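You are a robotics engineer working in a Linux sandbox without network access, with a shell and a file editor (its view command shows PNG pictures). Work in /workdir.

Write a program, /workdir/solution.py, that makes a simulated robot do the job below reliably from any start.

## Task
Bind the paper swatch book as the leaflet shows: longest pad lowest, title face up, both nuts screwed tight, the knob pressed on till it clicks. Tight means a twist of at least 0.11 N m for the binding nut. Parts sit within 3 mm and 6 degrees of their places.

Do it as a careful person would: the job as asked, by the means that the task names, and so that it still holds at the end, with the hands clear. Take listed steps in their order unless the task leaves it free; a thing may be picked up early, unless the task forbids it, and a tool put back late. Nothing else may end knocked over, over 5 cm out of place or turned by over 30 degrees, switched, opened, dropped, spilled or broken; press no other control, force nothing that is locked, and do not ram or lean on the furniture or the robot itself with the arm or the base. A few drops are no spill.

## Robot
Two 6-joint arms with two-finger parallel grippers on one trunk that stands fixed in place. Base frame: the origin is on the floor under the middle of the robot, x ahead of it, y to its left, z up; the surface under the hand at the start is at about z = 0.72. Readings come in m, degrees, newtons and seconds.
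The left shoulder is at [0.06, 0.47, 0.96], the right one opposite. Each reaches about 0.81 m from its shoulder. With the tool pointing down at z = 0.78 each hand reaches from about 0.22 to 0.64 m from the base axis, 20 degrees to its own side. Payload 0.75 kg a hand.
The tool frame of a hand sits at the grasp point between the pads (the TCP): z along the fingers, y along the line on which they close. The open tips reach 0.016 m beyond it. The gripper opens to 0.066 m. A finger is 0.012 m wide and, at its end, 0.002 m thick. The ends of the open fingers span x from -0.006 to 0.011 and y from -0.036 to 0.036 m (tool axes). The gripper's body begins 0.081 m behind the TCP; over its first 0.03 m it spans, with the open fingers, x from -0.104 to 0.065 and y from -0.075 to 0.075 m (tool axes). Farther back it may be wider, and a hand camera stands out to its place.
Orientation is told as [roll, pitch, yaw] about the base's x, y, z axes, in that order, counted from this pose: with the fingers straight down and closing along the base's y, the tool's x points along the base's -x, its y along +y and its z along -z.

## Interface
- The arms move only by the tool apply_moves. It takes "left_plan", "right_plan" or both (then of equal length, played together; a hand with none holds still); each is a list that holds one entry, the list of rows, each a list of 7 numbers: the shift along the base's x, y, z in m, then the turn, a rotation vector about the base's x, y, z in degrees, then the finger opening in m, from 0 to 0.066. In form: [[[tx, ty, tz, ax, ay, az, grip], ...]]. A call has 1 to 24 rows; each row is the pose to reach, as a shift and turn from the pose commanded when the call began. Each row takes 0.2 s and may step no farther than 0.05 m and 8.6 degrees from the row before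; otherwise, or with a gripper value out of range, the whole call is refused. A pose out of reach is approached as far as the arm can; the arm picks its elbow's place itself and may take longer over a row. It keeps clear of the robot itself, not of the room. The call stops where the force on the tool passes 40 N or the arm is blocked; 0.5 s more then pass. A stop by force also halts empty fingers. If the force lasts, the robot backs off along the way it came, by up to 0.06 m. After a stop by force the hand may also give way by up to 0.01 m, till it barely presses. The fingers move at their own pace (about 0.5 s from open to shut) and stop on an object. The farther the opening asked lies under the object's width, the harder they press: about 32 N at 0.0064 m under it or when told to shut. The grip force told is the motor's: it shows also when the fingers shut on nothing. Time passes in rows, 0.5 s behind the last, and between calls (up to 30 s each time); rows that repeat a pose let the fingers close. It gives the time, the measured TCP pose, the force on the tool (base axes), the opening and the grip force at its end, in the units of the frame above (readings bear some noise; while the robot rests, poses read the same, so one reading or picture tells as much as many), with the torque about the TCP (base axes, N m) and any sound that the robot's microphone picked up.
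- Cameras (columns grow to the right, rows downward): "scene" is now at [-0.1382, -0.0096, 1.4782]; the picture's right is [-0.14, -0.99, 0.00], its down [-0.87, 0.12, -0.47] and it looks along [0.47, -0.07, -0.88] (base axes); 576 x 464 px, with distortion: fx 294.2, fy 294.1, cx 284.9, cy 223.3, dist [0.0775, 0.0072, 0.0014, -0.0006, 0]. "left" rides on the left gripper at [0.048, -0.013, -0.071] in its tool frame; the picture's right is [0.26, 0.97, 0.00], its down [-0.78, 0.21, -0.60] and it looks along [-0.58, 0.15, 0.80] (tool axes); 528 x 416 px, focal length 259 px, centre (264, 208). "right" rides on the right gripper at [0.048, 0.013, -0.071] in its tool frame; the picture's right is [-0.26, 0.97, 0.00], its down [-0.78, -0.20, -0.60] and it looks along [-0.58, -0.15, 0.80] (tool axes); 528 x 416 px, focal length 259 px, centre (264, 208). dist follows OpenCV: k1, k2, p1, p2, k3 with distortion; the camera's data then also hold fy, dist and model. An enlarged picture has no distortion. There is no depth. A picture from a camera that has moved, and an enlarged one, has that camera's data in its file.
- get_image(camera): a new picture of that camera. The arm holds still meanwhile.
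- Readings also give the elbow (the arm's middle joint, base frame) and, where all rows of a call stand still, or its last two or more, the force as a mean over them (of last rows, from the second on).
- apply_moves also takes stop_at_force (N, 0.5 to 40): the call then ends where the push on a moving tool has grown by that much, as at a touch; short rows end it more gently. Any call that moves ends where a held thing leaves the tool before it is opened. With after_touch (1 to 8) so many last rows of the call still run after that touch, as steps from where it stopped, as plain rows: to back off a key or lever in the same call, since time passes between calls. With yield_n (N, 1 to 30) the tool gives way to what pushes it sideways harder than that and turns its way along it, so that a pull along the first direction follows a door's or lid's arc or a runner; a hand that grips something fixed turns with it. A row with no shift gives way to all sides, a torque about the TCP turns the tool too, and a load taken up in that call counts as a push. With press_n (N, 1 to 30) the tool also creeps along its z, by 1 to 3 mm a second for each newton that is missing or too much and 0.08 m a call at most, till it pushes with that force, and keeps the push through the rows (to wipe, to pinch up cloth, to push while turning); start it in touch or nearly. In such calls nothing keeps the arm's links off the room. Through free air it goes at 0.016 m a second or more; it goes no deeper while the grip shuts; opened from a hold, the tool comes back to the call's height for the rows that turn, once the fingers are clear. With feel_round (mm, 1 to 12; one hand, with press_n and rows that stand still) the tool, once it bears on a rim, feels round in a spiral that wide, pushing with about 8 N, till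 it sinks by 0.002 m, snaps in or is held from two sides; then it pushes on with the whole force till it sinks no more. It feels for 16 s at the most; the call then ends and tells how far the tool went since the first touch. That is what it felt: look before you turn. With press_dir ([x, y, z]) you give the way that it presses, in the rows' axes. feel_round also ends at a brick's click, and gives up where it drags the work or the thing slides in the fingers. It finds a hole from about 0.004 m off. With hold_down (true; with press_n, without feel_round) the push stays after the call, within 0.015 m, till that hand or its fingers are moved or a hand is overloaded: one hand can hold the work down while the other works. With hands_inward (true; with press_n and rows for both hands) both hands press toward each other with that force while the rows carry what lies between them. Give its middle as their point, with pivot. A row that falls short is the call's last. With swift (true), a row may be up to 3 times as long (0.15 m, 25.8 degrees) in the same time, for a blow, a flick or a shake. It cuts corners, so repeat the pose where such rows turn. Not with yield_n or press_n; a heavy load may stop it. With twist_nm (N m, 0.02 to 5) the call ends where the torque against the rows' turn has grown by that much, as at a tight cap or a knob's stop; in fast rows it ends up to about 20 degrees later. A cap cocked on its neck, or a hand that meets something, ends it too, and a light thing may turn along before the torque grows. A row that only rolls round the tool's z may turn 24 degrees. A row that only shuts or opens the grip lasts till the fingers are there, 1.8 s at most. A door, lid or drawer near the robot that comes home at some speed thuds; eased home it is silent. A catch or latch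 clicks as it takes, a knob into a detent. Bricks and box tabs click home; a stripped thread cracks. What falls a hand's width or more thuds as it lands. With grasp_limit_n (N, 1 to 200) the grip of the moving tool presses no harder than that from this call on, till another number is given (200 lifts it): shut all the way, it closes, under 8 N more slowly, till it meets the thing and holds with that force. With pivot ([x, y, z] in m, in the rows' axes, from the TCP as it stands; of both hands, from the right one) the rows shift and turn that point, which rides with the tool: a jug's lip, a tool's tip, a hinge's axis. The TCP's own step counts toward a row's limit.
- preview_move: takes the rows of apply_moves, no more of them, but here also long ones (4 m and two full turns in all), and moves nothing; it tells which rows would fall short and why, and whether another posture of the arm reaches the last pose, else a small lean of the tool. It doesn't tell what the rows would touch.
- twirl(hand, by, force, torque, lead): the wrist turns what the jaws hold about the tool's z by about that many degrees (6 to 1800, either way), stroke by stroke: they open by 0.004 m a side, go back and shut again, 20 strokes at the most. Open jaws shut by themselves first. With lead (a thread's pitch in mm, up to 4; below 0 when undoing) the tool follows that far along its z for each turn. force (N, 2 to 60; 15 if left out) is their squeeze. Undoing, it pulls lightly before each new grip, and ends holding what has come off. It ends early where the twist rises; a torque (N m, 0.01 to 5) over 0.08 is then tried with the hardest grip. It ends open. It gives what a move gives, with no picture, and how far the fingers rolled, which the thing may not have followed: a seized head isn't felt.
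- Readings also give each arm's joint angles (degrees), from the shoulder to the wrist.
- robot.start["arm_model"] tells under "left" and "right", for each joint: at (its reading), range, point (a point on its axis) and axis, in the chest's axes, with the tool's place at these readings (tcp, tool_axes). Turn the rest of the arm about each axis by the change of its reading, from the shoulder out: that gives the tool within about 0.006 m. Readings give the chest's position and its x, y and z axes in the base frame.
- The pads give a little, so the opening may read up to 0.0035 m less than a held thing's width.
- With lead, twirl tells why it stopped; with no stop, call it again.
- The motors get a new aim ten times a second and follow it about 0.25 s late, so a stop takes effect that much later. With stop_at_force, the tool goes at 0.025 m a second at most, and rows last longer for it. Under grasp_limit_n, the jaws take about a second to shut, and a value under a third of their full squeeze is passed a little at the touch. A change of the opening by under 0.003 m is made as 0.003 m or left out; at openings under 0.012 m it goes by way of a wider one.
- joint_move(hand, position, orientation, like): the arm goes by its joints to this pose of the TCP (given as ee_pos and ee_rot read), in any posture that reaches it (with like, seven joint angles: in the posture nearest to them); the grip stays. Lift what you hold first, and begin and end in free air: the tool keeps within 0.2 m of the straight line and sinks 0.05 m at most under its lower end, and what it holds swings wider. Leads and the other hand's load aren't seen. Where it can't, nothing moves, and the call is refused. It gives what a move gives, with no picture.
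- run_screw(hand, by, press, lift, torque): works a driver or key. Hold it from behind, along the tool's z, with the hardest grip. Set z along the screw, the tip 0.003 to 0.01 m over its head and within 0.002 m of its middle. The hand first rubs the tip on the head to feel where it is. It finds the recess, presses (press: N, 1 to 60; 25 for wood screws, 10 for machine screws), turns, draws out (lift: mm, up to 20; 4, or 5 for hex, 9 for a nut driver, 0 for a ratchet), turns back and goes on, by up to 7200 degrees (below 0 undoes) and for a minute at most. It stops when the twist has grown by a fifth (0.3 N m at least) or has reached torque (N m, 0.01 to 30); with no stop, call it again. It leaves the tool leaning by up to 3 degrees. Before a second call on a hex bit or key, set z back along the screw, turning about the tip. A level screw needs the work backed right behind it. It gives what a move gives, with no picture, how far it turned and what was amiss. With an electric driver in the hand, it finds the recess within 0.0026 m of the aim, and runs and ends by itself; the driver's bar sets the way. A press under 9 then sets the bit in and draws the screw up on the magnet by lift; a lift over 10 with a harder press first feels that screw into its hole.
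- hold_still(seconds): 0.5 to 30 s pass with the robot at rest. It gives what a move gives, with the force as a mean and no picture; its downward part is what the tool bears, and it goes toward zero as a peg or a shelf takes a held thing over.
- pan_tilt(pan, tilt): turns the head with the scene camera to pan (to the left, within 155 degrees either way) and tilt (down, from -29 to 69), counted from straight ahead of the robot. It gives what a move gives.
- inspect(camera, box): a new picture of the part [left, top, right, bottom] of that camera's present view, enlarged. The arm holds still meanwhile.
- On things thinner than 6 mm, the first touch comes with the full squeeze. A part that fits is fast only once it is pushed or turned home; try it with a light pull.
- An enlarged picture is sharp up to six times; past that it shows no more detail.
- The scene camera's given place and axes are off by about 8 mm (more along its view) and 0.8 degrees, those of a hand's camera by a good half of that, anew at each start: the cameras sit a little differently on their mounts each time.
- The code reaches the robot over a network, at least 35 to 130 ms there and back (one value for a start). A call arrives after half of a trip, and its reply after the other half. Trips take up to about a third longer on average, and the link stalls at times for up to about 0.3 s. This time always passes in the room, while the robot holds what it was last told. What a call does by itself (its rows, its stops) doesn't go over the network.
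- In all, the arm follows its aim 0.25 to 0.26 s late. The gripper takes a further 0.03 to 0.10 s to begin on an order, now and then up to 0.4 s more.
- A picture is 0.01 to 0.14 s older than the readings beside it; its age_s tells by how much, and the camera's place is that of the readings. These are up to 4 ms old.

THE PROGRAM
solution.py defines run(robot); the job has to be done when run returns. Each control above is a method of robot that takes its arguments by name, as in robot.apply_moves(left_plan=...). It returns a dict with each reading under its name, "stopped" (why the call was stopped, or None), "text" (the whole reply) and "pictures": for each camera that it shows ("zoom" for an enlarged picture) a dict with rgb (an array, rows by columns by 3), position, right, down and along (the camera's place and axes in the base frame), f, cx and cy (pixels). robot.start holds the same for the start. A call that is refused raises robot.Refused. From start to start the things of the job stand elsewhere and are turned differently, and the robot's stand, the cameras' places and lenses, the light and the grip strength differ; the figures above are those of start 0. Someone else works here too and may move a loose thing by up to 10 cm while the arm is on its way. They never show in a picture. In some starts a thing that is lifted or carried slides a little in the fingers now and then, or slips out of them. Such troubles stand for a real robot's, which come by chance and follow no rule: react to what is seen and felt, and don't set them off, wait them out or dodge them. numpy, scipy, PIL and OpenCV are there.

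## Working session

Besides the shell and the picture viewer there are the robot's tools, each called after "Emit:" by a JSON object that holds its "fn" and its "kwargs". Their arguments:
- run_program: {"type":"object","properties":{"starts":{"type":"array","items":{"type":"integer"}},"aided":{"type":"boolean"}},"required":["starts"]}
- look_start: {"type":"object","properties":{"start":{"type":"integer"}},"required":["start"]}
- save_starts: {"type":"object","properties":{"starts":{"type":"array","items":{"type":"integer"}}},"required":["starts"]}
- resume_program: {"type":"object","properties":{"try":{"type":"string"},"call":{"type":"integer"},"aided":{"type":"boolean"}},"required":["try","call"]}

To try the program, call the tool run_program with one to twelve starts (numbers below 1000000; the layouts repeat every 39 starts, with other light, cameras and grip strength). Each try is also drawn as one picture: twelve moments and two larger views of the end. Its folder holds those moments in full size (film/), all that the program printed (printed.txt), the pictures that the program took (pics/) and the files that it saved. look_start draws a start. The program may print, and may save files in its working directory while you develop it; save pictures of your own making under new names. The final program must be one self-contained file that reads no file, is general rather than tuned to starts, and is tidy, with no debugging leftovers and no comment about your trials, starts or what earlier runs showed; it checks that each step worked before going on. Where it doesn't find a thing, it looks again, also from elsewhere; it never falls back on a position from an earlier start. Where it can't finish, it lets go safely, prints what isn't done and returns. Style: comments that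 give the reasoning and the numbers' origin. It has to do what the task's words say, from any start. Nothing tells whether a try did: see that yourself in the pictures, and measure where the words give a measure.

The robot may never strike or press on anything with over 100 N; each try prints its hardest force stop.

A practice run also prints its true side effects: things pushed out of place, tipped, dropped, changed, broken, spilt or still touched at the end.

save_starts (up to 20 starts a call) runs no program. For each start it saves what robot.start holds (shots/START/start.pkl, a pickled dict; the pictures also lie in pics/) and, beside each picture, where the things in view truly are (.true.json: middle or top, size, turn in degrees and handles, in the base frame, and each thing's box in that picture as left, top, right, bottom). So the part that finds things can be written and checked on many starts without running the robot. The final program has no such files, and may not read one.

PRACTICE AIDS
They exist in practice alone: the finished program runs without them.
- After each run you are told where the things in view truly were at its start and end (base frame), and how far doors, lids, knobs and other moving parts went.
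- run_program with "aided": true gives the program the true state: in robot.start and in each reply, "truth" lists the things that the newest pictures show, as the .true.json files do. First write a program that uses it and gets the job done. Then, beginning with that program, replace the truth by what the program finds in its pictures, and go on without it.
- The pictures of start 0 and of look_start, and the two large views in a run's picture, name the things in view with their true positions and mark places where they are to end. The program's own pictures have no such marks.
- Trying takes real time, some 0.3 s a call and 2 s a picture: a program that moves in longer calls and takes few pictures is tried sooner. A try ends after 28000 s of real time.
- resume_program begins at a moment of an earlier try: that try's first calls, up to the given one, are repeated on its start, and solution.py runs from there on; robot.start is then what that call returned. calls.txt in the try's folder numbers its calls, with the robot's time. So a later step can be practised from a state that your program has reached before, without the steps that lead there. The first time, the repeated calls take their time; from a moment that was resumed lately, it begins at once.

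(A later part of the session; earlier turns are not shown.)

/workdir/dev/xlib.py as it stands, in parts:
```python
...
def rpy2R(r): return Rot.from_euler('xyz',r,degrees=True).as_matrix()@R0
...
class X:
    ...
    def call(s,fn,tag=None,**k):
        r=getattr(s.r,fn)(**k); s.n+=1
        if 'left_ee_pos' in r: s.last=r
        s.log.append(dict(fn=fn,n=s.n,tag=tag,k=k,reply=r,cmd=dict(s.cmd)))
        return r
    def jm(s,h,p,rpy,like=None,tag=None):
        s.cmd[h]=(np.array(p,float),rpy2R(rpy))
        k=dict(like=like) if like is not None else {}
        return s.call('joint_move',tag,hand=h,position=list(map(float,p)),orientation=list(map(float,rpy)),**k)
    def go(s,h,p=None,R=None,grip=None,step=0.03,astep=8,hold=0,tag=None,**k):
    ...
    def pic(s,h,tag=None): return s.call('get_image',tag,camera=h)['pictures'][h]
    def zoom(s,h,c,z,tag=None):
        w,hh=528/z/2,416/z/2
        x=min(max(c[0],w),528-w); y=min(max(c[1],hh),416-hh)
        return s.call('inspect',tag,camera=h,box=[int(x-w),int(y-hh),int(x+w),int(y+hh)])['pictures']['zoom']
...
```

```bash
cd /workdir/dev; cat > vis.py <<'E'
import numpy as np, cv2
from scipy.spatial.transform import Rotation as Rot
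from scipy.optimize import least_squares
from scipy.ndimage import gaussian_filter1d
def camR(p):
    u,_,v=np.linalg.svd(np.array([p['right'],p['down'],p['along']]).T); return u@v
def prj(p,R,t,X):
    d=(X-t)@R
    return np.stack([p['cx']+p['f']*d[...,0]/d[...,2],p['cy']+p['f']*d[...,1]/d[...,2]],-1)
def seg(a,b,n):
    a,b=np.array(a,float),np.array(b,float); s=np.linspace(0.06,0.94,n)[:,None]
    return a+(b-a)*s,np.tile((b-a)/np.linalg.norm(b-a),(n,1))
def circ(c,r,n,a0=0,a1=2*np.pi):
    a=a0+(np.arange(n)+.5)/n*(a1-a0)
    return np.array(c)+r*np.stack([np.cos(a),np.sin(a),0*a],1),np.stack([-np.sin(a),np.cos(a),0*a],1)
def rect(c,hx,hy,z,step=0.004):
    q=[(c[0]+a*hx,c[1]+b*hy,z) for a,b in[(1,-1),(1,1),(-1,1),(-1,-1)]]
    return cat([seg(q[i],q[(i+1)%4],12 if i%2==0 else 25) for i in range(4)])
def cat(L): return np.vstack([l[0] for l in L]),np.vstack([l[1] for l in L])
def feat(p):
    if 'F' not in p: p['F']=cv2.GaussianBlur(np.sqrt(p['rgb'].astype(np.float32)+4),(0,0),0.7)
    return p['F']
def search(p,uv,n,reach):
    t=np.arange(-reach-2,reach+2.01,0.5); tg=np.stack([-n[:,1],n[:,0]],1)
    pr=0
    for k in(-1.5,0,1.5):
        Q=(uv[:,None]+k*tg[:,None]+t[None,:,None]*n[:,None]-0.5).astype(np.float32)
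        pr=pr+cv2.remap(feat(p),Q[...,0],Q[...,1],cv2.INTER_LINEAR,borderMode=cv2.BORDER_REPLICATE)/3
    g=np.linalg.norm(gaussian_filter1d(pr,1.2,axis=1,order=1),axis=2)*2
    pk=np.zeros_like(g); pk[:,1:-1]=g[:,1:-1]*((g[:,1:-1]>=g[:,:-2])&(g[:,1:-1]>g[:,2:]))
    i=np.clip(np.argmax(pk*np.exp(-.5*(t/reach)**2*2),1),1,len(t)-2); a=np.arange(len(uv))
    d=t[i]+0.5*0.5*(g[a,i-1]-g[a,i+1])/np.minimum(g[a,i-1]-2*g[a,i]+g[a,i+1],-1e-6)
    ok=(pk[a,i]>0.15)&(uv>3).all(1)&(uv<[525,413]).all(1)
    return d,ok
def draw(p,uv,ok=None,s=2):
    im=cv2.resize(p['rgb'],None,fx=s,fy=s,interpolation=cv2.INTER_CUBIC)
    for i,q in enumerate(uv):
        if np.all(np.abs(q)<2000): cv2.circle(im,(int((q[0]*s-.5)*16),int((q[1]*s-.5)*16)),20,(0,255,0) if ok is None or ok[i] else (255,0,255),-1,cv2.LINE_AA,4)
    return im
def save(name,ims,cols=2):
    h,w=ims[0].shape[:2]; W=np.zeros((h*((len(ims)+cols-1)//cols),w*min(cols,len(ims)),3),np.uint8)
    for i,m in enumerate(ims): W[h*(i//cols):h*(i//cols)+m.shape[0],w*(i%cols):w*(i%cols)+m.shape[1]]=m
    cv2.imwrite(name,W[...,::-1])
E
cat > g1.py <<'E'
from vis import *; import pickle
np.set_printoptions(precision=2,suppress=True,linewidth=200)
L=pickle.load(open('../runs/005_start0/log.pkl','rb'))
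P={}
for e in L:
    if e['fn'] in('get_image','inspect'): P.setdefault(e['tag'],[]).append(list(e['reply']['pictures'].values())[0])
# manual PnP on the 90 degree view: pad corners
p=P['top90'][0]
X=np.array([[0.464,-0.017,0.743],[0.464,0.035,0.743],[0.55,-0.017,.743],[0.55,0.035,.743],[0.412,0.071,.743],[0.412,0.123,.743],[0.55,0.159,.743],[0.55,0.211,.743],[0.456,0.159,.743],[0.456,.211,.743]])
uv=np.array([[794,214],[803,246],[719,230],[739,262],[851,258],[859,286],[769,318],[781,336],[830,306],[835,324]])-[528,0.]
R,t=camR(p),p['position']
f=lambda x:np.r_[(prj(p,Rot.from_rotvec(x[:3]).as_matrix()@R,t+x[3:],X)-uv).ravel(),x[3:]/0.01]
x=least_squares(f,np.zeros(6)).x; print(np.degrees(x[:3]),x[3:]*1000,f(x))
R1=Rot.from_rotvec(x[:3]).as_matrix()@R;t1=t+x[3:]
def back(uv,z):
    d=R1@np.array([(uv[0]-p['cx'])/p['f'],(uv[1]-p['cy'])/p['f'],1]); return (t1+d*(z-t1[2])/d[2]-[0.39,-0.125,0.729])*1000
for q,z in[((714,73),.735),((750,158),.735),((962,99),.735),((733,85),.733),((759,148),.733),((952,87),.733),((953,14),.733),((744,110),.786),((759,150),.786),((936,62),.741),((729,232),.743),((737,252),.743)]: print(q,back((q[0]-528,q[1]),z))
E
python3 g1.py
```

```text
[-0.73  0.72 -0.24] [ 0.23 -2.48  9.76] [-1.05 -0.77  1.53  1.    0.94  0.8  -1.43 -0.2   0.85  0.47 -1.71 -1.4   0.22 -0.58 -1.58 -0.64  0.47 -0.03  1.69  1.27  0.02 -0.25  0.98]
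(714, 73) [ 99.44 -40.08   6.  ]
(750, 158) [97.86 37.57  6.  ]
(962, 99) [-99.47  37.29   6.  ]
(733, 85) [ 88.57 -27.37   4.  ]
(759, 148) [86.39 31.05  4.  ]
(952, 87) [-91.3   25.29   4.  ]
(953, 14) [-88.46 -27.75   4.  ]
(744, 110) [ 75.81 -16.12  57.  ]
(759, 150) [75.72 14.15 57.  ]
(936, 62) [-73.44  -0.03  12.  ]
(729, 232) [150.92 112.56  14.  ]
(737, 252) [154.25 144.24  14.  ]
```

```bash
cd /workdir/dev; cat > g2.py <<'E'
from vis import *; import pickle
np.set_printoptions(precision=2,suppress=True,linewidth=200)
PADS=[(142,-49,222),(134,-53,-134),(126,-57,-310),(118,-61,310),(110,-65,134),(102,-69,-222),(94,113,310),(86,117,134),(78,121,-222)]
G0=dict(Lo=97,Wo=37,zj=6,Li=86.5,Wi=26.5,e=11,s=15.5,rh=3.4)
def model(g,o,cam):
    """clean top edges (side face turned away) and bottom edges (side face seen)"""
    g={k:v/1000 for k,v in g.items()}; E=[]
    def add(PT,ztop,zbot,sign=1):
        Pp,T=PT; Pp=Pp.copy(); n=sign*np.stack([T[:,1],-T[:,0],0*T[:,0]],1)
        Pp[:,2]=ztop; E.append((Pp,T,n,np.full(len(T),ztop-zbot)))
    for l,x,y in PADS:
        c=o+[x/1000,y/1000,0]
        add(rect(c,l/2000,.026,0),o[2]+.014,o[2]+.010)
        for sg in(-1,1): add(circ(c+[l/2000-g['e'],sg*g['s'],0],g['rh'],16),o[2]+.014,o[2]+.010,-1)
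    add(rect(o,g['Lo'],g['Wo'],0),o[2]+g['zj'],o[2])
    add(rect(o,g['Li'],g['Wi'],0),o[2]+g['zj'],o[2]+g['zj'],-1)
    Pp,T,n,th=[np.concatenate([e[i] for e in E]) for i in range(4)]
    facing=((cam-Pp)*n).sum(1)
    return Pp,T,facing,th
def fingermask(p,full):
    g=full['rgb'].max(2); m=cv2.morphologyEx((g<55).astype(np.uint8),cv2.MORPH_OPEN,np.ones((7,7)))
    m[:130]=0
    m=cv2.dilate(m,np.ones((13,13)))
    return m
def pose(x,p): return Rot.from_rotvec(x[:3]).as_matrix()@camR(p),p['position']+x[3:]
def match(g,o,x,pics,reach):
    out=[]; R,t=pose(x,pics[0]); Pp,T,fc,th=model(g,o,t); m=fingermask(pics[0],pics[0])
    u0=prj(pics[0],R,t,Pp); ui=np.clip(u0,0,[527,415]).astype(int)
    vis=((Pp-t)@R[:,2]>0.02)&(m[ui[:,1],ui[:,0]]==0)&((fc<0)|(th==0))
    for p in pics:
        uv=prj(p,R,t,Pp); i=np.where(vis&(uv>3).all(1)&(uv<[525,413]).all(1))[0]
        if not len(i): continue
        uv=uv[i]; d=prj(p,R,t,Pp[i]+1e-4*T[i])-uv; d/=np.linalg.norm(d,axis=1)[:,None]; n=np.stack([d[:,1],-d[:,0]],1)
        dd,ok=search(p,uv,n,reach*(p['f']/259)**.7)
        out.append((p,i[ok],(uv+dd[:,None]*n)[ok],n[ok]))
    return out
def resid(Pp,x,M):
    R,t=pose(x,M[0][0])
    return np.concatenate([((prj(p,R,t,Pp[i])-q)*n).sum(1)/(p['f']/259)**.5 for p,i,q,n in M])
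def fitpose(g,o,x,pics,reaches=(14,9,6,4,2.5,1.5,1.5)):
    Pp=model(g,o,o)[0]
    for r in reaches:
        M=match(g,o,x,pics,r)
        x=least_squares(lambda x:np.r_[resid(Pp,x,M),x[:3]/0.05,x[3:]/.02],x,loss='cauchy',f_scale=max(.3,r/4)).x
    return x,M
if __name__=='__main__':
    L=pickle.load(open('../runs/005_start0/log.pkl','rb')); o=np.array([.39,-.125,.729])
    P={}
    for e in L:
        if e['fn'] in('get_image','inspect'): P.setdefault(e['tag'],[]).append(list(e['reply']['pictures'].values())[0])
    S=[P['top0'],P['top90'],P['top180'],P['180low']+P['posts'],P['pin'],P['blue'],P['side'],P['side2'],P['nut'][:1]]
    g=dict(G0); xs=[]
    for s in S:
        best=None
        for rx in(-.03,0,.03):
          for ry in(-.03,0,.03):
            x,M=fitpose(g,o,np.r_[rx,ry,0,0,0,0.004],s); r=resid(model(g,o,o)[0],x,M); sc=(np.abs(r)<.7).sum()
            if best is None or sc>best[0]: best=(sc,x)
        xs.append(best[1]); print(best[0],np.degrees(best[1][:3]),best[1][3:]*1000)
    for r in(2.5,2,1.5,1,1):
        Ms=[match(g,o,x,s,r) for x,s in zip(xs,S)]
        def f(v):
            Pp=model(dict(zip(g,v[:len(g)])),o,o)[0]
            return np.concatenate([resid(Pp,x,M) for x,M in zip(v[len(g):].reshape(-1,6),Ms)])
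        v=least_squares(f,np.r_[list(g.values()),np.ravel(xs)],loss='cauchy',f_scale=.4,x_scale='jac').x
        g=dict(zip(g,v[:len(g)])); xs=v[len(g):].reshape(-1,6); print({k:round(float(v),2) for k,v in g.items()},np.median(np.abs(f(v))))
    ims=[]
    for x,M in zip(xs,Ms):
        print(np.degrees(x[:3]),x[3:]*1000)
        for p,i,q,n in M: ims.append(draw(p,prj(p,*pose(x,p),model(g,o,o)[0][i]),s=1))
    save('../v.png',ims[:12],4); pickle.dump((g,xs),open('g2.pkl','wb'))
E
time python3 g2.py
```

```text
120 [ 0.51 -0.21 -0.05] [-7.48  2.67  3.03]
247 [ 0.06 -0.02 -0.43] [-4.16 -4.01  2.49]
173 [-0.45 -0.7  -0.46] [ 2.54 -0.81  4.39]
170 [-0.17  0.21 -0.28] [ 5.55 -1.62  0.84]
78 [ 0.78 -2.74 -0.8 ] [-2.26 -3.34  2.49]
104 [-0.32 -0.03 -0.13] [ 6.75 -1.43  3.38]
235 [-0.35 -0.08 -0.08] [-1.11 -2.19  3.74]
344 [-1.01  0.17 -0.15] [ -1.23 -11.47   5.85]
68 [ 0.17 -0.19 -0.2 ] [-5.56  3.14  3.63]
{'Lo': 98.09, 'Wo': 38.4, 'zj': 4.6, 'Li': 86.85, 'Wi': 27.12, 'e': 12.12, 's': 14.87, 'rh': 3.03} 0.23028958464112229
{'Lo': 98.21, 'Wo': 38.65, 'zj': 4.52, 'Li': 86.88, 'Wi': 27.14, 'e': 12.13, 's': 14.9, 'rh': 3.04} 0.22076724889611096
{'Lo': 98.21, 'Wo': 38.67, 'zj': 4.51, 'Li': 86.86, 'Wi': 27.13, 'e': 12.15, 's': 14.92, 'rh': 3.04} 0.22101358520108666
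{'Lo': 98.22, 'Wo': 38.68, 'zj': 4.48, 'Li': 86.88, 'Wi': 27.14, 'e': 12.16, 's': 14.92, 'rh': 3.05} 0.2229765444499192
{'Lo': 98.22, 'Wo': 38.68, 'zj': 4.47, 'Li': 86.87, 'Wi': 27.14, 'e': 12.17, 's': 14.92, 'rh': 3.06} 0.22212051079711206
[ 0.6  -0.1  -0.24] [-6.69  2.36  3.46]
[ 0.04  0.16 -0.25] [-2.96 -4.55  3.18]
[-0.34 -0.57 -0.24] [ 3.43 -1.14  3.88]
[-0.38 -0.56 -0.22] [ 4.02 -1.32  4.13]
[-0.63 -0.22 -0.05] [ 5.41 -0.39  4.31]
[-0.97 -0.26 -0.22] [ 4.48 -0.02  2.91]
[-0.18 -0.24 -0.29] [-2.02 -5.29  3.86]
[-0.33  0.38 -0.42] [-2.49 -8.72  1.02]
[ 0.37 -0.06 -0.26] [-5.46  2.78  4.14]
real	0m21.070s
user	0m28.680s
sys	0m0.108s
```

View /workdir/v.png

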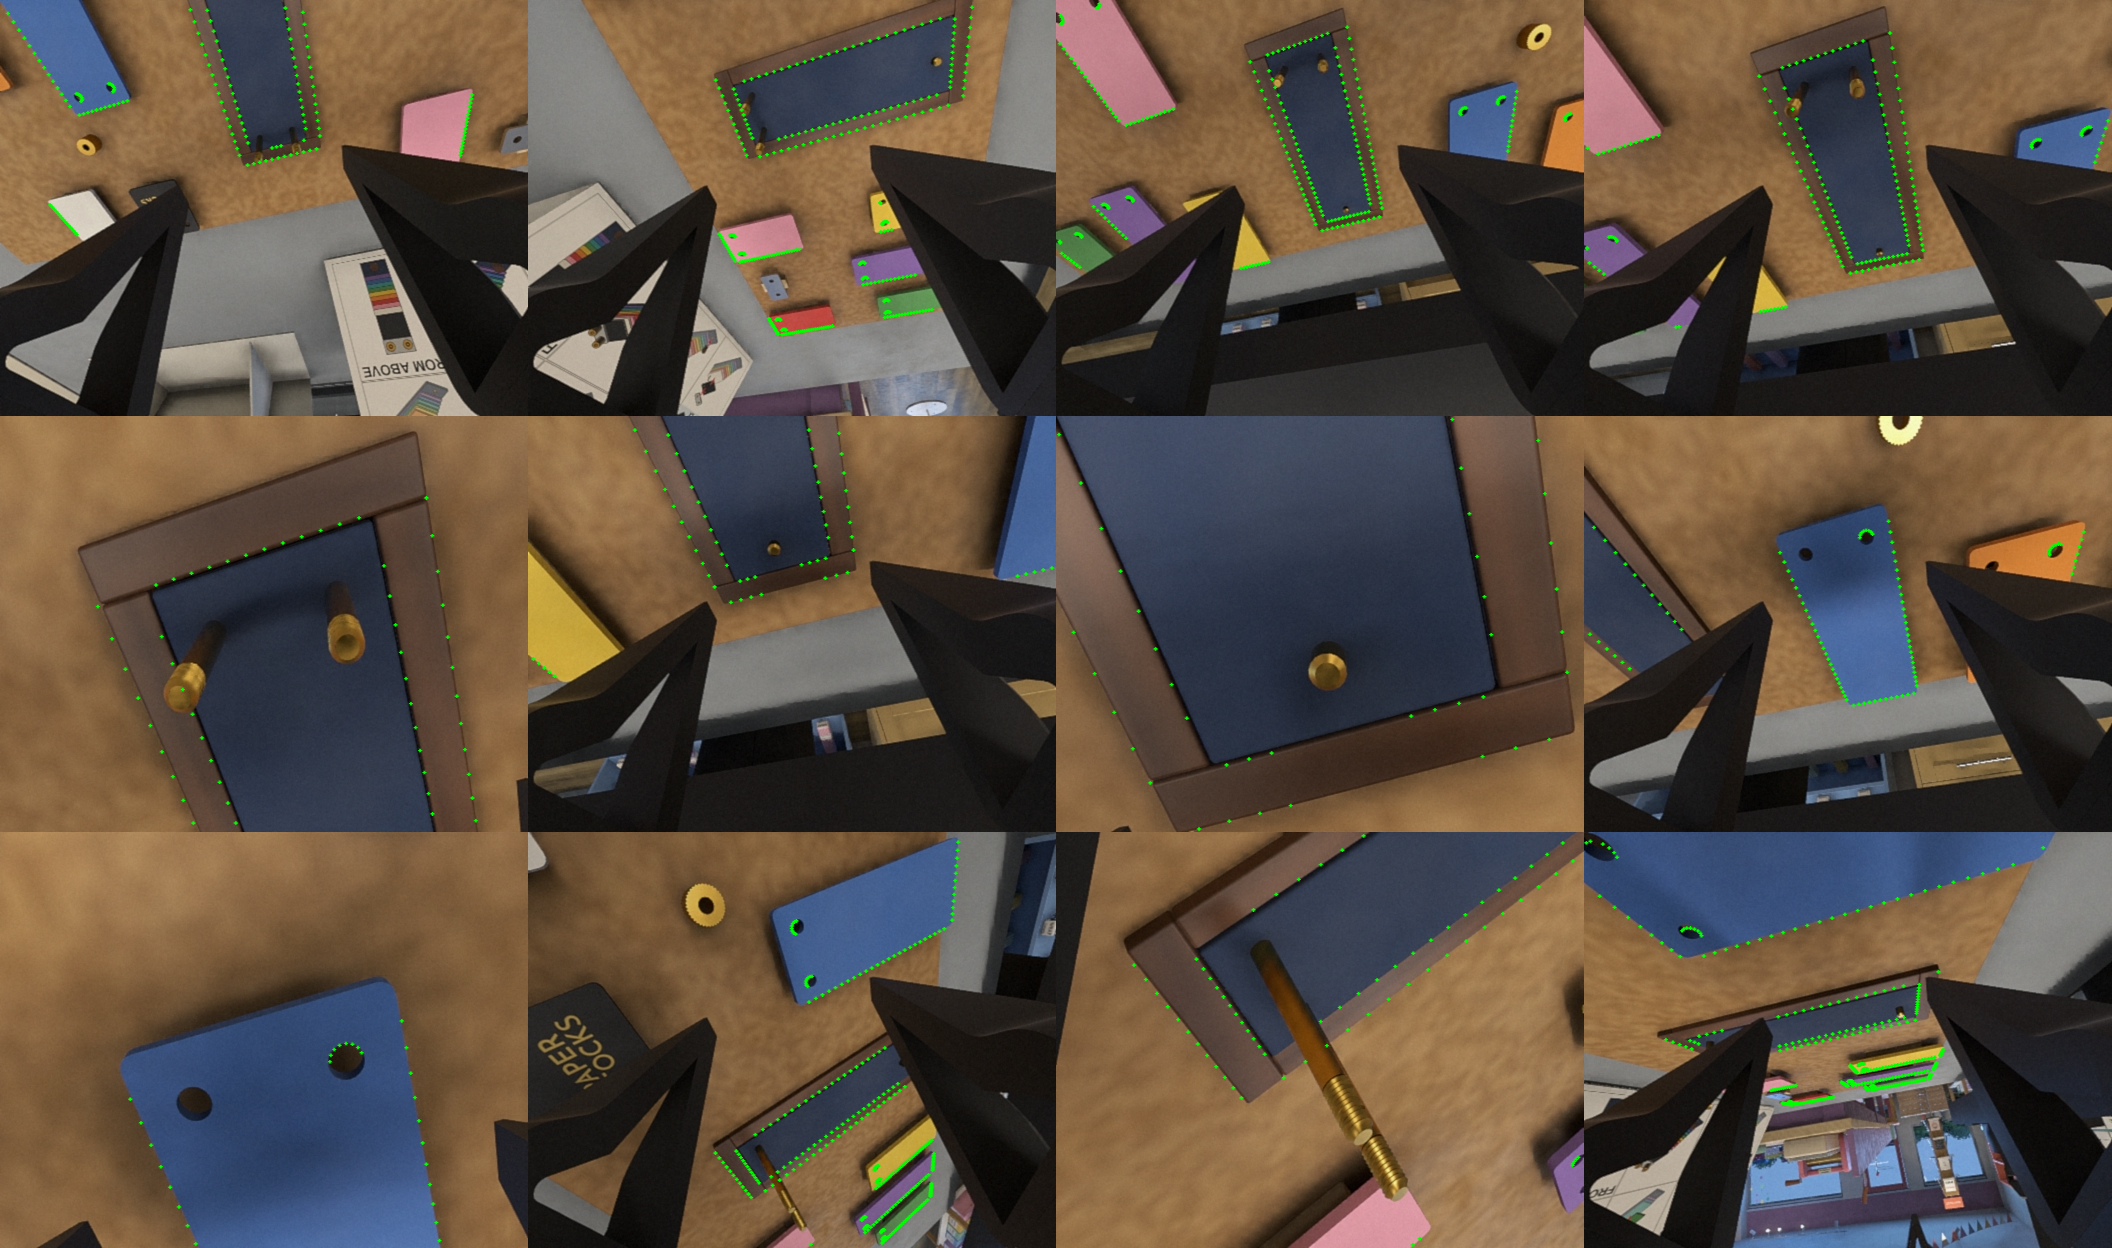

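```bash
cd /workdir/dev; cat > g3.py <<'E'
from g2 import *
g,_=pickle.load(open('g2.pkl','rb')); o=np.array([.39,-.125,.729])
L=pickle.load(open('../runs/006_start0/log.pkl','rb'))
x=np.r_[np.radians([-.35,-.55,-.24]),.0035,-.0012,.004]; out=[]
for e in L:
    if e['fn']!='get_image': continue
    p=e['reply']['pictures']['right']
    x,M=fitpose(g,o,x,[p],(5,3,2,1.5,1.5)); R,t=pose(x,p)
    # error at a tool-fixed point near the finger tips
    v=np.array([0,0,0.1]); tip=(t+R@v)-(p['position']+camR(p)@v)
    out.append((e['tag'],p['position'],x,tip))
    print(e['tag'],p['position']*1000,np.degrees(x[:3]),x[3:]*1000,'tip',tip*1000,len(M[0][1]))
E
python3 g3.py
```

```text
s [ 487.3 -139.   915.5] [-0.38 -0.54 -0.24] [ 3.71 -1.26  3.69] tip [ 4.53 -1.55  3.05] 211
ax0 [ 486.6 -139.3  910.7] [-0.37 -0.52 -0.23] [ 4.04 -1.24  3.78] tip [ 4.82 -1.52  3.16] 202
ax0 [ 489.4 -137.2  911.2] [-0.37 -0.55 -0.23] [ 3.79 -0.93  3.68] tip [ 4.61 -1.2   3.03] 207
ax0 [ 493.1 -137.6  910.9] [-0.36 -0.54 -0.21] [ 3.83 -1.11  3.6 ] tip [ 4.63 -1.41  2.97] 208
ax0 [ 497.3 -137.6  910.6] [-0.36 -0.53 -0.21] [ 3.6  -1.09  3.57] tip [ 4.39 -1.37  2.94] 204
ax0 [ 497.3 -138.   909.7] [-0.36 -0.57 -0.23] [ 3.96 -1.03  3.73] tip [ 4.81 -1.3   3.06] 203
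ax0 [ 495.1 -139.6  904.8] [-0.36 -0.56 -0.2 ] [ 3.84 -1.36  3.7 ] tip [ 4.67 -1.65  3.04] 198
ax0 [ 492.8 -141.8  900.7] [-0.38 -0.54 -0.21] [ 3.99 -1.02  3.63] tip [ 4.78 -1.33  2.98] 189
ax0 [ 488.8 -141.9  899.9] [-0.37 -0.52 -0.23] [ 4.11 -1.16  3.74] tip [ 4.89 -1.42  3.12] 190
ax0 [ 484.7 -141.7  901.3] [-0.39 -0.5  -0.24] [ 4.11 -0.92  3.51] tip [ 4.86 -1.22  2.9 ] 188
ax0 [ 480.  -141.6  901. ] [-0.38 -0.5  -0.24] [ 4.19 -0.99  3.69] tip [ 4.94 -1.27  3.09] 197
ax0 [ 476.5 -142.6  901.6] [-0.38 -0.48 -0.22] [ 4.15 -0.82  3.41] tip [ 4.87 -1.11  2.82] 191
ax0 [ 472.8 -141.   901.8] [-0.39 -0.51 -0.23] [ 4.21 -0.84  3.56] tip [ 4.97 -1.13  2.94] 193
ax0 [ 472.3 -141.3  902.1] [-0.39 -0.5  -0.23] [ 4.11 -0.97  3.51] tip [ 4.85 -1.27  2.9 ] 188
ax0 [ 474.7 -139.3  907.1] [-0.39 -0.46 -0.26] [ 4.08 -0.89  3.47] tip [ 4.78 -1.17  2.9 ] 195
ax0 [ 478.2 -137.3  911.6] [-0.38 -0.47 -0.23] [ 3.74 -0.98  3.69] tip [ 4.44 -1.27  3.13] 201
ax0 [ 482.1 -137.5  911.8] [-0.37 -0.5  -0.24] [ 3.97 -1.17  3.74] tip [ 4.73 -1.44  3.14] 212
ax1 [ 484.5 -135.6  911.9] [-0.36 -0.54 -0.23] [ 3.82 -1.06  3.79] tip [ 4.63 -1.32  3.15] 205
ax1 [ 486.9 -133.6  911.3] [-0.37 -0.54 -0.21] [ 3.67 -1.01  3.77] tip [ 4.47 -1.32  3.13] 207
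ax1 [ 487.3 -130.6  911.6] [-0.39 -0.52 -0.21] [ 3.88 -0.97  3.68] tip [ 4.65 -1.29  3.06] 212
ax1 [ 486.7 -126.8  911.4] [-0.37 -0.53 -0.23] [ 3.9  -1.17  3.62] tip [ 4.7  -1.46  2.99] 210
ax1 [ 487.2 -126.4  911.1] [-0.37 -0.54 -0.23] [ 3.75 -1.06  3.78] tip [ 4.56 -1.35  3.14] 207
ax1 [ 483.9 -129.4  904.5] [-0.36 -0.55 -0.22] [ 3.88 -1.09  3.47] tip [ 4.7  -1.36  2.81] 211
ax1 [ 484.7 -132.3  902. ] [-0.38 -0.5  -0.23] [ 3.74 -1.    3.53] tip [ 4.49 -1.28  2.92] 193
ax1 [ 484.4 -136.2  900.5] [-0.38 -0.51 -0.21] [ 3.93 -0.93  3.59] tip [ 4.68 -1.24  2.98] 192
ax1 [ 485.4 -140.4  901.2] [-0.37 -0.51 -0.23] [ 4.03 -0.75  3.57] tip [ 4.78 -1.02  2.96] 190
ax1 [ 484.1 -144.1  900.9] [-0.37 -0.49 -0.22] [ 4.1  -1.01  3.56] tip [ 4.83 -1.29  2.97] 198
ax1 [ 483.6 -147.9  902.3] [-0.38 -0.48 -0.24] [ 4.26 -0.91  3.24] tip [ 4.97 -1.19  2.66] 197
ax1 [ 483.3 -151.7  901.4] [-0.37 -0.51 -0.25] [ 3.97 -0.95  3.57] tip [ 4.73 -1.21  2.97] 194
ax1 [ 483.1 -152.2  902. ] [-0.41 -0.46 -0.25] [ 4.15 -0.87  3.58] tip [ 4.84 -1.17  3.02] 192
ax1 [ 485.1 -150.3  906.2] [-0.4  -0.47 -0.24] [ 4.17 -1.    3.58] tip [ 4.87 -1.32  3.  ] 187
ax1 [ 487.  -147.5  911.2] [-0.39 -0.49 -0.24] [ 4.02 -1.11  3.56] tip [ 4.77 -1.4   2.96] 191
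ax1 [ 486.6 -143.2  912.5] [-0.36 -0.5  -0.23] [ 4.05 -0.93  3.54] tip [ 4.81 -1.2   2.94] 201
ax2 [ 486.7 -142.8  913.4] [-0.37 -0.53 -0.22] [ 3.87 -1.16  3.58] tip [ 4.66 -1.45  2.95] 199
ax2 [ 487.  -142.7  915.8] [-0.37 -0.51 -0.23] [ 3.91 -0.8   3.48] tip [ 4.67 -1.08  2.86] 201
ax2 [ 486.7 -142.8  916.5] [-0.38 -0.52 -0.21] [ 3.8  -0.82  3.71] tip [ 4.57 -1.13  3.08] 199
ax2 [ 486.2 -142.5  917.4] [-0.37 -0.52 -0.23] [ 4.28 -1.08  3.68] tip [ 5.04 -1.37  3.06] 199
ax2 [ 487.1 -141.7  918.1] [-0.38 -0.52 -0.22] [ 4.01 -1.12  3.74] tip [ 4.78 -1.42  3.11] 206
ax2 [ 487.8 -141.   918.5] [-0.37 -0.53 -0.23] [ 4.04 -0.95  3.59] tip [ 4.84 -1.23  2.96] 209
ax2 [ 488.6 -140.2  918.2] [-0.37 -0.55 -0.22] [ 3.76 -1.02  3.77] tip [ 4.58 -1.32  3.12] 210
ax2 [ 488.7 -140.   915.5] [-0.37 -0.55 -0.24] [ 3.85 -0.88  3.85] tip [ 4.68 -1.16  3.2 ] 208
ax2 [ 488.7 -139.5  911.4] [-0.36 -0.54 -0.24] [ 3.88 -1.2   3.76] tip [ 4.69 -1.47  3.12] 207
ax2 [ 488.2 -140.1  907.2] [-0.37 -0.54 -0.22] [ 3.92 -0.88  3.75] tip [ 4.73 -1.18  3.11] 204
ax2 [ 488.2 -139.8  903.1] [-0.35 -0.55 -0.23] [ 3.93 -1.05  4.12] tip [ 4.75 -1.29  3.49] 199
ax2 [ 488.8 -139.5  900.6] [-0.34 -0.52 -0.23] [ 3.7  -0.91  3.55] tip [ 4.49 -1.15  2.94] 197
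ax2 [ 488.  -139.7  899.9] [-0.36 -0.51 -0.25] [ 3.79 -1.27  3.75] tip [ 4.56 -1.51  3.15] 191
ax2 [ 486.9 -140.6  899.6] [-0.38 -0.49 -0.22] [ 3.91 -1.12  3.68] tip [ 4.65 -1.42  3.09] 193
ax2 [ 486.1 -141.2  899.6] [-0.39 -0.52 -0.24] [ 3.93 -1.06  3.67] tip [ 4.71 -1.35  3.04] 190
ax2 [ 485.8 -141.2  900.6] [-0.36 -0.5  -0.22] [ 4.11 -1.11  3.75] tip [ 4.84 -1.38  3.16] 189
hold [ 486.2 -140.5  902.2] [-0.39 -0.5  -0.23] [ 4.08 -1.05  3.56] tip [ 4.82 -1.35  2.95] 191
rot0 [ 487.7 -140.4  910. ] [-0.36 -0.49 -0.22] [ 4.02 -1.19  3.47] tip [ 4.74 -1.46  2.9 ] 192
rot0 [ 487.  -138.5  911.3] [-0.36 -0.47 -0.2 ] [ 3.91 -0.68  3.63] tip [ 4.6  -0.99  3.1 ] 191
rot0 [ 485.3 -136.1  905.3] [-0.37 -0.49 -0.2 ] [ 4.09 -0.85  3.75] tip [ 4.8  -1.16  3.18] 193
rot0 [ 484.8 -136.6  901.1] [-0.37 -0.48 -0.24] [ 4.22 -1.    3.66] tip [ 4.93 -1.26  3.08] 189
rot0 [ 483.8 -138.7  900.6] [-0.45 -0.57 -0.32] [ 4.07 -1.14  3.64] tip [ 4.94 -1.42  2.93] 207
rot0 [ 483.3 -139.9  900.5] [-0.41 -0.57 -0.2 ] [ 3.8  -1.33  3.67] tip [ 4.65 -1.69  2.95] 210
rot0 [ 484.8 -143.8  904.6] [-0.37 -0.52 -0.25] [ 3.89 -1.29  3.54] tip [ 4.67 -1.54  2.89] 203
rot0 [ 487.  -141.   911.4] [-0.36 -0.51 -0.17] [ 4.06 -1.14  3.87] tip [ 4.8  -1.47  3.26] 203
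rot1 [ 485.6 -140.8  906.5] [-0.37 -0.52 -0.23] [ 4.08 -0.7   4.07] tip [ 4.88 -1.    3.47] 195
rot1 [ 483.2 -141.6  904.6] [-0.34 -0.49 -0.27] [ 3.7  -1.09  3.93] tip [ 4.48 -1.33  3.39] 207
rot1 [ 481.9 -140.2  908.6] [-0.36 -0.52 -0.26] [ 3.41 -0.92  3.89] tip [ 4.22 -1.18  3.3 ] 208
rot1 [ 482.7 -137.9  911.3] [-0.37 -0.48 -0.23] [ 3.86 -0.85  3.59] tip [ 4.59 -1.13  3.01] 209
rot1 [ 484.6 -137.7  909.2] [-0.38 -0.5  -0.22] [ 4.07 -1.05  3.53] tip [ 4.81 -1.33  2.91] 198
rot1 [ 487.5 -137.3  907.4] [-0.39 -0.62 -0.27] [ 4.44 -1.32  3.34] tip [ 5.32 -1.53  2.56] 195
rot1 [ 489.2 -139.3  901.7] [-0.4  -0.47 -0.21] [ 4.54 -1.14  3.81] tip [ 5.23 -1.45  3.2 ] 191
rot1 [ 488.  -142.4  900.7] [-0.37 -0.52 -0.24] [ 4.2  -1.12  3.7 ] tip [ 4.98 -1.38  3.08] 191
rot2 [ 487.7 -141.   900.9] [-0.35 -0.57 -0.27] [ 4.04 -0.95  3.54] tip [ 4.89 -1.16  2.87] 186
rot2 [ 488.  -139.5  900.9] [-0.36 -0.52 -0.21] [ 4.06 -0.59  3.54] tip [ 4.81 -0.87  2.93] 181
rot2 [ 487.6 -140.3  901.1] [-0.29 -0.59 -0.21] [ 4.29 -0.75  3.69] tip [ 5.14 -0.93  3.02] 185
rot2 [ 486.5 -141.3  901.6] [-0.47 -0.46 -0.16] [ 3.9  -1.24  3.63] tip [ 4.57 -1.73  3.05] 191
rot2 [ 485.9 -142.4  902. ] [-0.36 -0.47 -0.18] [ 3.95 -1.04  3.39] tip [ 4.65 -1.36  2.81] 196
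rot2 [ 485.5 -144.4  902.3] [-0.32 -0.55 -0.22] [ 3.93 -1.36  3.72] tip [ 4.75 -1.58  3.06] 218
rot2 [ 485.8 -142.9  902.7] [-0.49 -0.38 -0.32] [ 3.71 -1.54  3.61] tip [ 4.32 -1.9   3.09] 199
rot2 [ 486.3 -141.5  903.1] [-0.38 -0.5  -0.24] [ 4.02 -1.13  3.51] tip [ 4.78 -1.42  2.9 ] 192
```

```bash
cd /workdir/dev; cat > a4.py <<'E'
from xlib import *; from kin import *; from vis import *
np.set_printoptions(precision=3,suppress=True,linewidth=200)
for h in ['left','right']:
    A=[]
    for s in range(39):
        st=pickle.load(open(f'../shots/{s}/start.pkl','rb')); K=Kin(st['arm_model'][h],st['chest position']); p=st['pictures'][h]
        A.append(np.r_[K.R.T@(p['position']-K.t)*1000,Rot.from_matrix(K.R.T@camR(p)).as_rotvec(degrees=True),p['f'],p['cx'],p['cy'],*p['rgb'].shape[:2],K.P[1]*1000,np.linalg.norm(K.P[2]-K.P[1])*1000,np.linalg.norm(K.P[4]-K.P[2])*1000,np.linalg.norm(K.t-K.P[4])*1000,'dist' in p])
    A=np.array(A); print(h,A.mean(0),A.std(0),A.min(0),A.max(0),sep='\n')
ims=[pickle.load(open(f'../shots/{s}/start.pkl','rb'))['pictures'][h]['rgb'] for s,h in[(2,'right'),(3,'left'),(7,'right'),(9,'left'),(12,'right'),(20,'left'),(26,'right'),(29,'left'),(31,'right'),(33,'left'),(35,'right'),(37,'left')]]
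save('../v.png',ims,4)
E
python3 a4.py
```

```text
left
[ 48.119 -12.744 -71.521 -31.156 -23.979  72.443 259.1   264.    208.    416.    528.     60.008 470.008 960.01  305.86  299.999 199.743   0.   ]
[0.537 0.54  0.193 0.036 0.05  0.052 0.    0.    0.    0.    0.    0.107 0.129 0.101 0.027 0.041 0.021 0.   ]
[ 47.274 -13.775 -71.91  -31.267 -24.08   72.308 259.1   264.    208.    416.    528.     59.8   469.6   959.8   305.805 299.924 199.652   0.   ]
[ 49.041 -11.55  -71.098 -31.086 -23.873  72.545 259.1   264.    208.    416.    528.     60.2   470.3   960.3   305.914 300.092 199.762   0.   ]
right
[  48.084   12.742  -70.631  -25.679  -33.366  100.801  259.1    264.     208.     416.     528.      60.008 -469.992  960.01   305.856  299.994  199.742    0.   ]
[0.379 0.23  0.232 0.043 0.049 0.055 0.    0.    0.    0.    0.    0.107 0.129 0.101 0.029 0.037 0.019 0.   ]
[  47.462   12.195  -71.063  -25.806  -33.48   100.649  259.1    264.     208.     416.     528.      59.8   -470.4    959.8    305.8    299.888  199.656    0.   ]
[  49.82    13.228  -69.683  -25.599  -33.254  100.907  259.1    264.     208.     416.     528.      60.2   -469.7    960.3    305.906  300.08   199.761    0.   ]
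```

View /workdir/v.png

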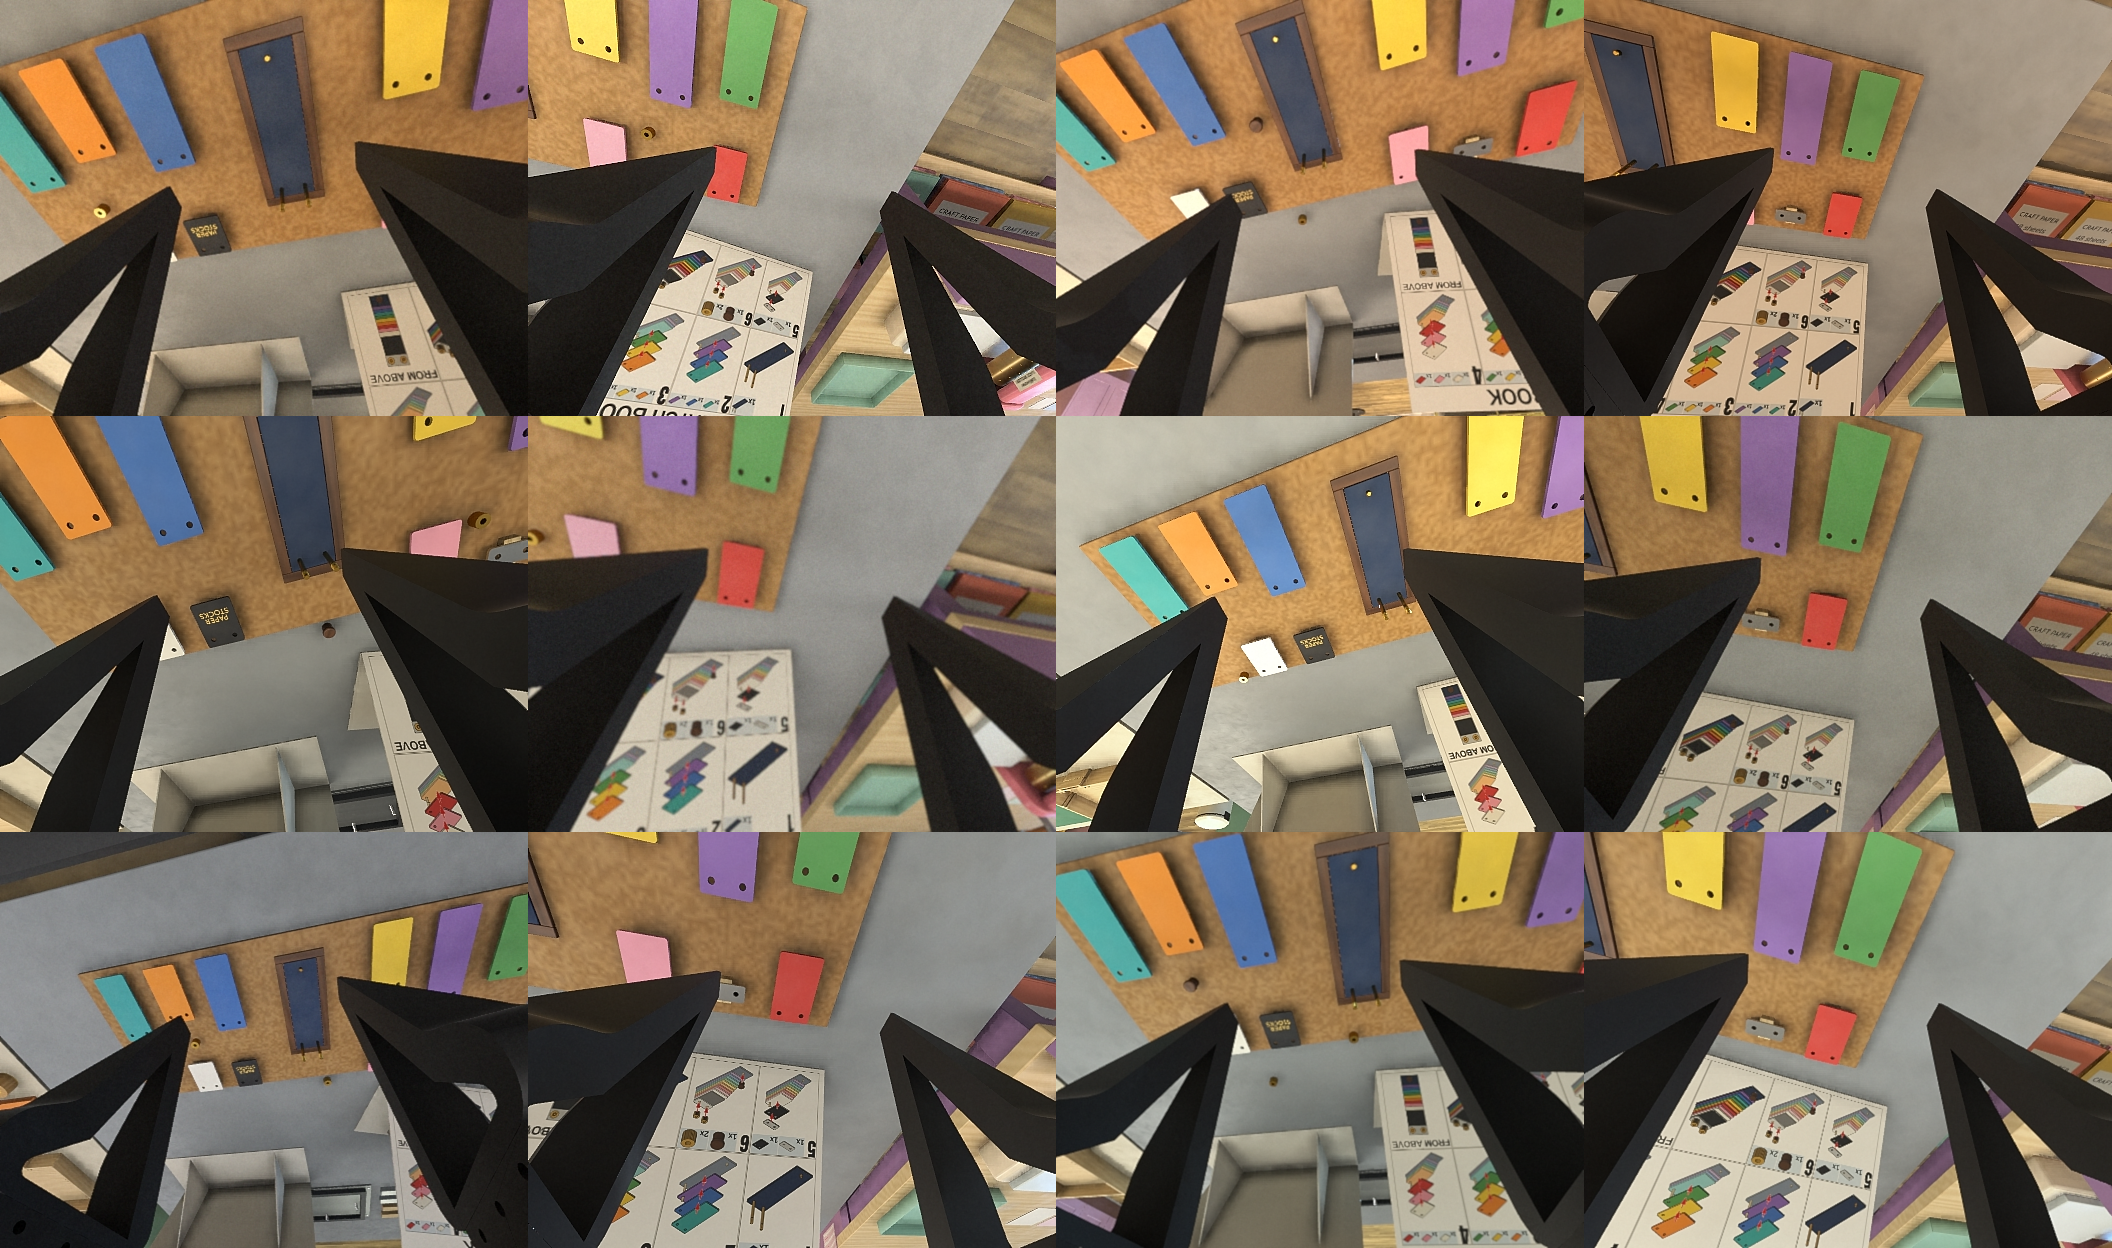

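```bash
cd /workdir/dev
cat > ctl.py <<'E'
J6=[0,1,3,4,5,6]
class Kin:
    def __init__(s,m,chest=(0,0,0.96)):
        s.q0=np.radians(np.array(m['at'])[J6]); s.P=np.array(m['point'])[J6]+chest
        s.A=np.array(m['axis'],float)[J6]; s.A/=np.linalg.norm(s.A,axis=1)[:,None]
        s.t=np.array(m['tcp'])+chest; u,_,v=np.linalg.svd(np.array(m['tool_axes']).T); s.R=u@v
    def fk(s,q):
        R=np.eye(3); t=np.zeros(3); ax=[];pt=[]
        for a,p,d in zip(s.A,s.P,q-s.q0):
            ax.append(R@a); pt.append(R@p+t)
            Ri=cv2.Rodrigues(a*d)[0]
            t=t+R@(p-Ri@p); R=R@Ri
        p=R@s.t+t; R=R@s.R; ax=np.array(ax); pt=np.array(pt)
        return p,R,np.vstack([np.cross(ax,p-pt).T,ax.T])
    def ik(s,p,R,q):
        q=np.array(q,float)
        for _ in range(60):
            p0,R0,J=s.fk(q); e=np.r_[p-p0,Rot.from_matrix(R@R0.T).as_rotvec()]
            d=np.linalg.solve(J,e); q+=d*min(1,0.3/max(np.abs(d).max(),1e-9))
            if np.abs(e).max()<1e-6: break
        return q
def lean(yaw,th,flip=True):
    return Rot.from_euler('ZYZ',[yaw,-th,180 if flip else 0],degrees=True).as_matrix()@R0
class C:
    def __init__(s,x,h):
        s.x=x;s.h=h;s.K=Kin(x.r.start['arm_model'][h])
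        s.lo=np.radians([-.5,-2.05,-1.15,-.2,-.2,-.5]); s.hi=np.radians([.45,-.4,-.1,.2,.2,.45]); s.qc=None
    def q(s):
        r=s.x.last; return s.K.ik(np.array(r[s.h+'_ee_pos']),rpy2R(r[s.h+'_ee_rot']),np.radians(np.array(r[s.h+'_joint angles'])[J6]))
    def send(s,Q,tag,hold=0):
        p0,Rc=s.x.cmd[s.h]; rows=[]
        for qc in Q:
            p,R,_=s.K.fk(qc); rows.append([*(p-p0),*Rot.from_matrix(R@Rc.T).as_rotvec(degrees=True),s.x.grip[s.h]])
        s.x.cmd[s.h]=(p,R); s.qc=qc
        return s.x.call('apply_moves',tag,**{s.h+'_plan':[np.array(rows+rows[-1:]*hold).tolist()]})
    def settle(s,p,R,n=4,hold=0,tag='settle',rows=1):
        out=[]
        for i in range(n):
            q=s.q(); qs=s.K.ik(p,R,q); e=qs-q
            qc0=s.K.ik(*s.x.cmd[s.h],q)
            mv=np.abs(e)>np.radians([.03,.03,.04,.08,.06,.15])
            qc=np.where(mv,qs+np.where(e>0,s.hi,s.lo),qc0)
            k=max(rows,int(np.ceil(np.linalg.norm(s.K.fk(qc)[0]-s.K.fk(qc0)[0])/0.015)),int(np.ceil(np.degrees(np.abs(qc-qc0).max())/4)))
            r=s.send([qc0+(qc-qc0)*(j+1)/k for j in range(k)],tag,hold)
            q1=s.q(); moved=mv&((q1-q)*np.sign(e)>np.radians(.04)); lag=qc-q1
            stuck=mv&~moved
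            for j in range(6):
                E=s.hi if e[j]>0 else s.lo
                if moved[j]: E[j]+=0.5*(lag[j]-E[j])
                elif stuck[j]: E[j]+=np.sign(e[j])*np.radians(.05)
            s.x.log[-1].update(q0=q,q1=q1,qs=qs,qc=qc,mv=mv,it=i)
            out.append(np.linalg.norm(np.array(r[s.h+'_ee_pos'])-p)*1000)
        return out
E
cat > e3.py <<'E'
def run(robot):
    x=X(robot)
    try:
        T=robot.start['truth']; T=T['things'] if isinstance(T,dict) else T
        c=[t for t in T if t['name']=='front cover'][0]['centre']; bx,by=c[0]-.126,c[1]+.134; x.log[0]['book']=(bx,by)
        rng=np.random.default_rng(0)
        x.jm('left',[0.33,0.35,0.98],[0,0,0]); x.jm('right',[0.33,-0.35,0.98],[0,0,0])
        for h,sg in(('right',-1),('left',1)):
            a=C(x,h); sh=np.array([.06,.47*sg])
            for g in(.066,.04,.016,0,.066):
                x.go(h,grip=g,hold=2); x.pic(h,('fing',h)); x.zoom(h,(264,170),2.2,('fingz',h))
            x.go(h,R=[0,0,-90*sg]); x.go(h,R=[0,0,-170*sg])
            if h=='right': poses=[(bx+.03,by-.25,.93,20,15),(bx+.03,by-.1,.93,40,20),(bx+.12,by-.2,.86,0,25),(bx,by-.13,.80,0,10),(bx+.05,by,.87,20,30),(bx+.05,by,.82,0,30)]
            else: poses=[(bx+.03,by+.28,.93,-10,15),(bx+.03,by+.15,.93,-40,25),(bx+.12,by+.3,.86,0,25),(bx-.01,by+.25,.80,0,10),(bx+.1,by+.25,.81,-30,35),(bx-.02,by+.222,.80,0,20)]
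            for px,py,pz,yaw,th in poses:
                x.go(h,[px,py,pz],lean(yaw,th),hold=1); x.pic(h,('cal',h))
            p=np.array([px,py,pz]); R=lean(yaw,th); print(h,'first',np.round(a.settle(p,R),2))
            for i in range(12):
                d=rng.normal(size=3)*[1,1,1]*(0.001,0.004,0.008)[i%3]
                print(h,np.round(d*1000,1),np.round(a.settle(p+d,R,hold=i//6),2))
            print(np.round(np.degrees([a.lo,a.hi]),2))
            x.go(h,[px,py,.9],lean(yaw,th)); x.go(h,[0.33,0.35*sg,0.93],[0,0,-100*sg]); x.pic(h,('cal',h))
            x.go(h,[bx+.03,by+.25*sg,0.9],[0,0,0]); x.pic(h,('cal',h)); x.go(h,[0.33,0.35*sg,0.98],[0,0,0])
    finally: x.save()
E
cat xlib.py ctl.py e3.py > ../solution.py
```

```text
(no output)
```

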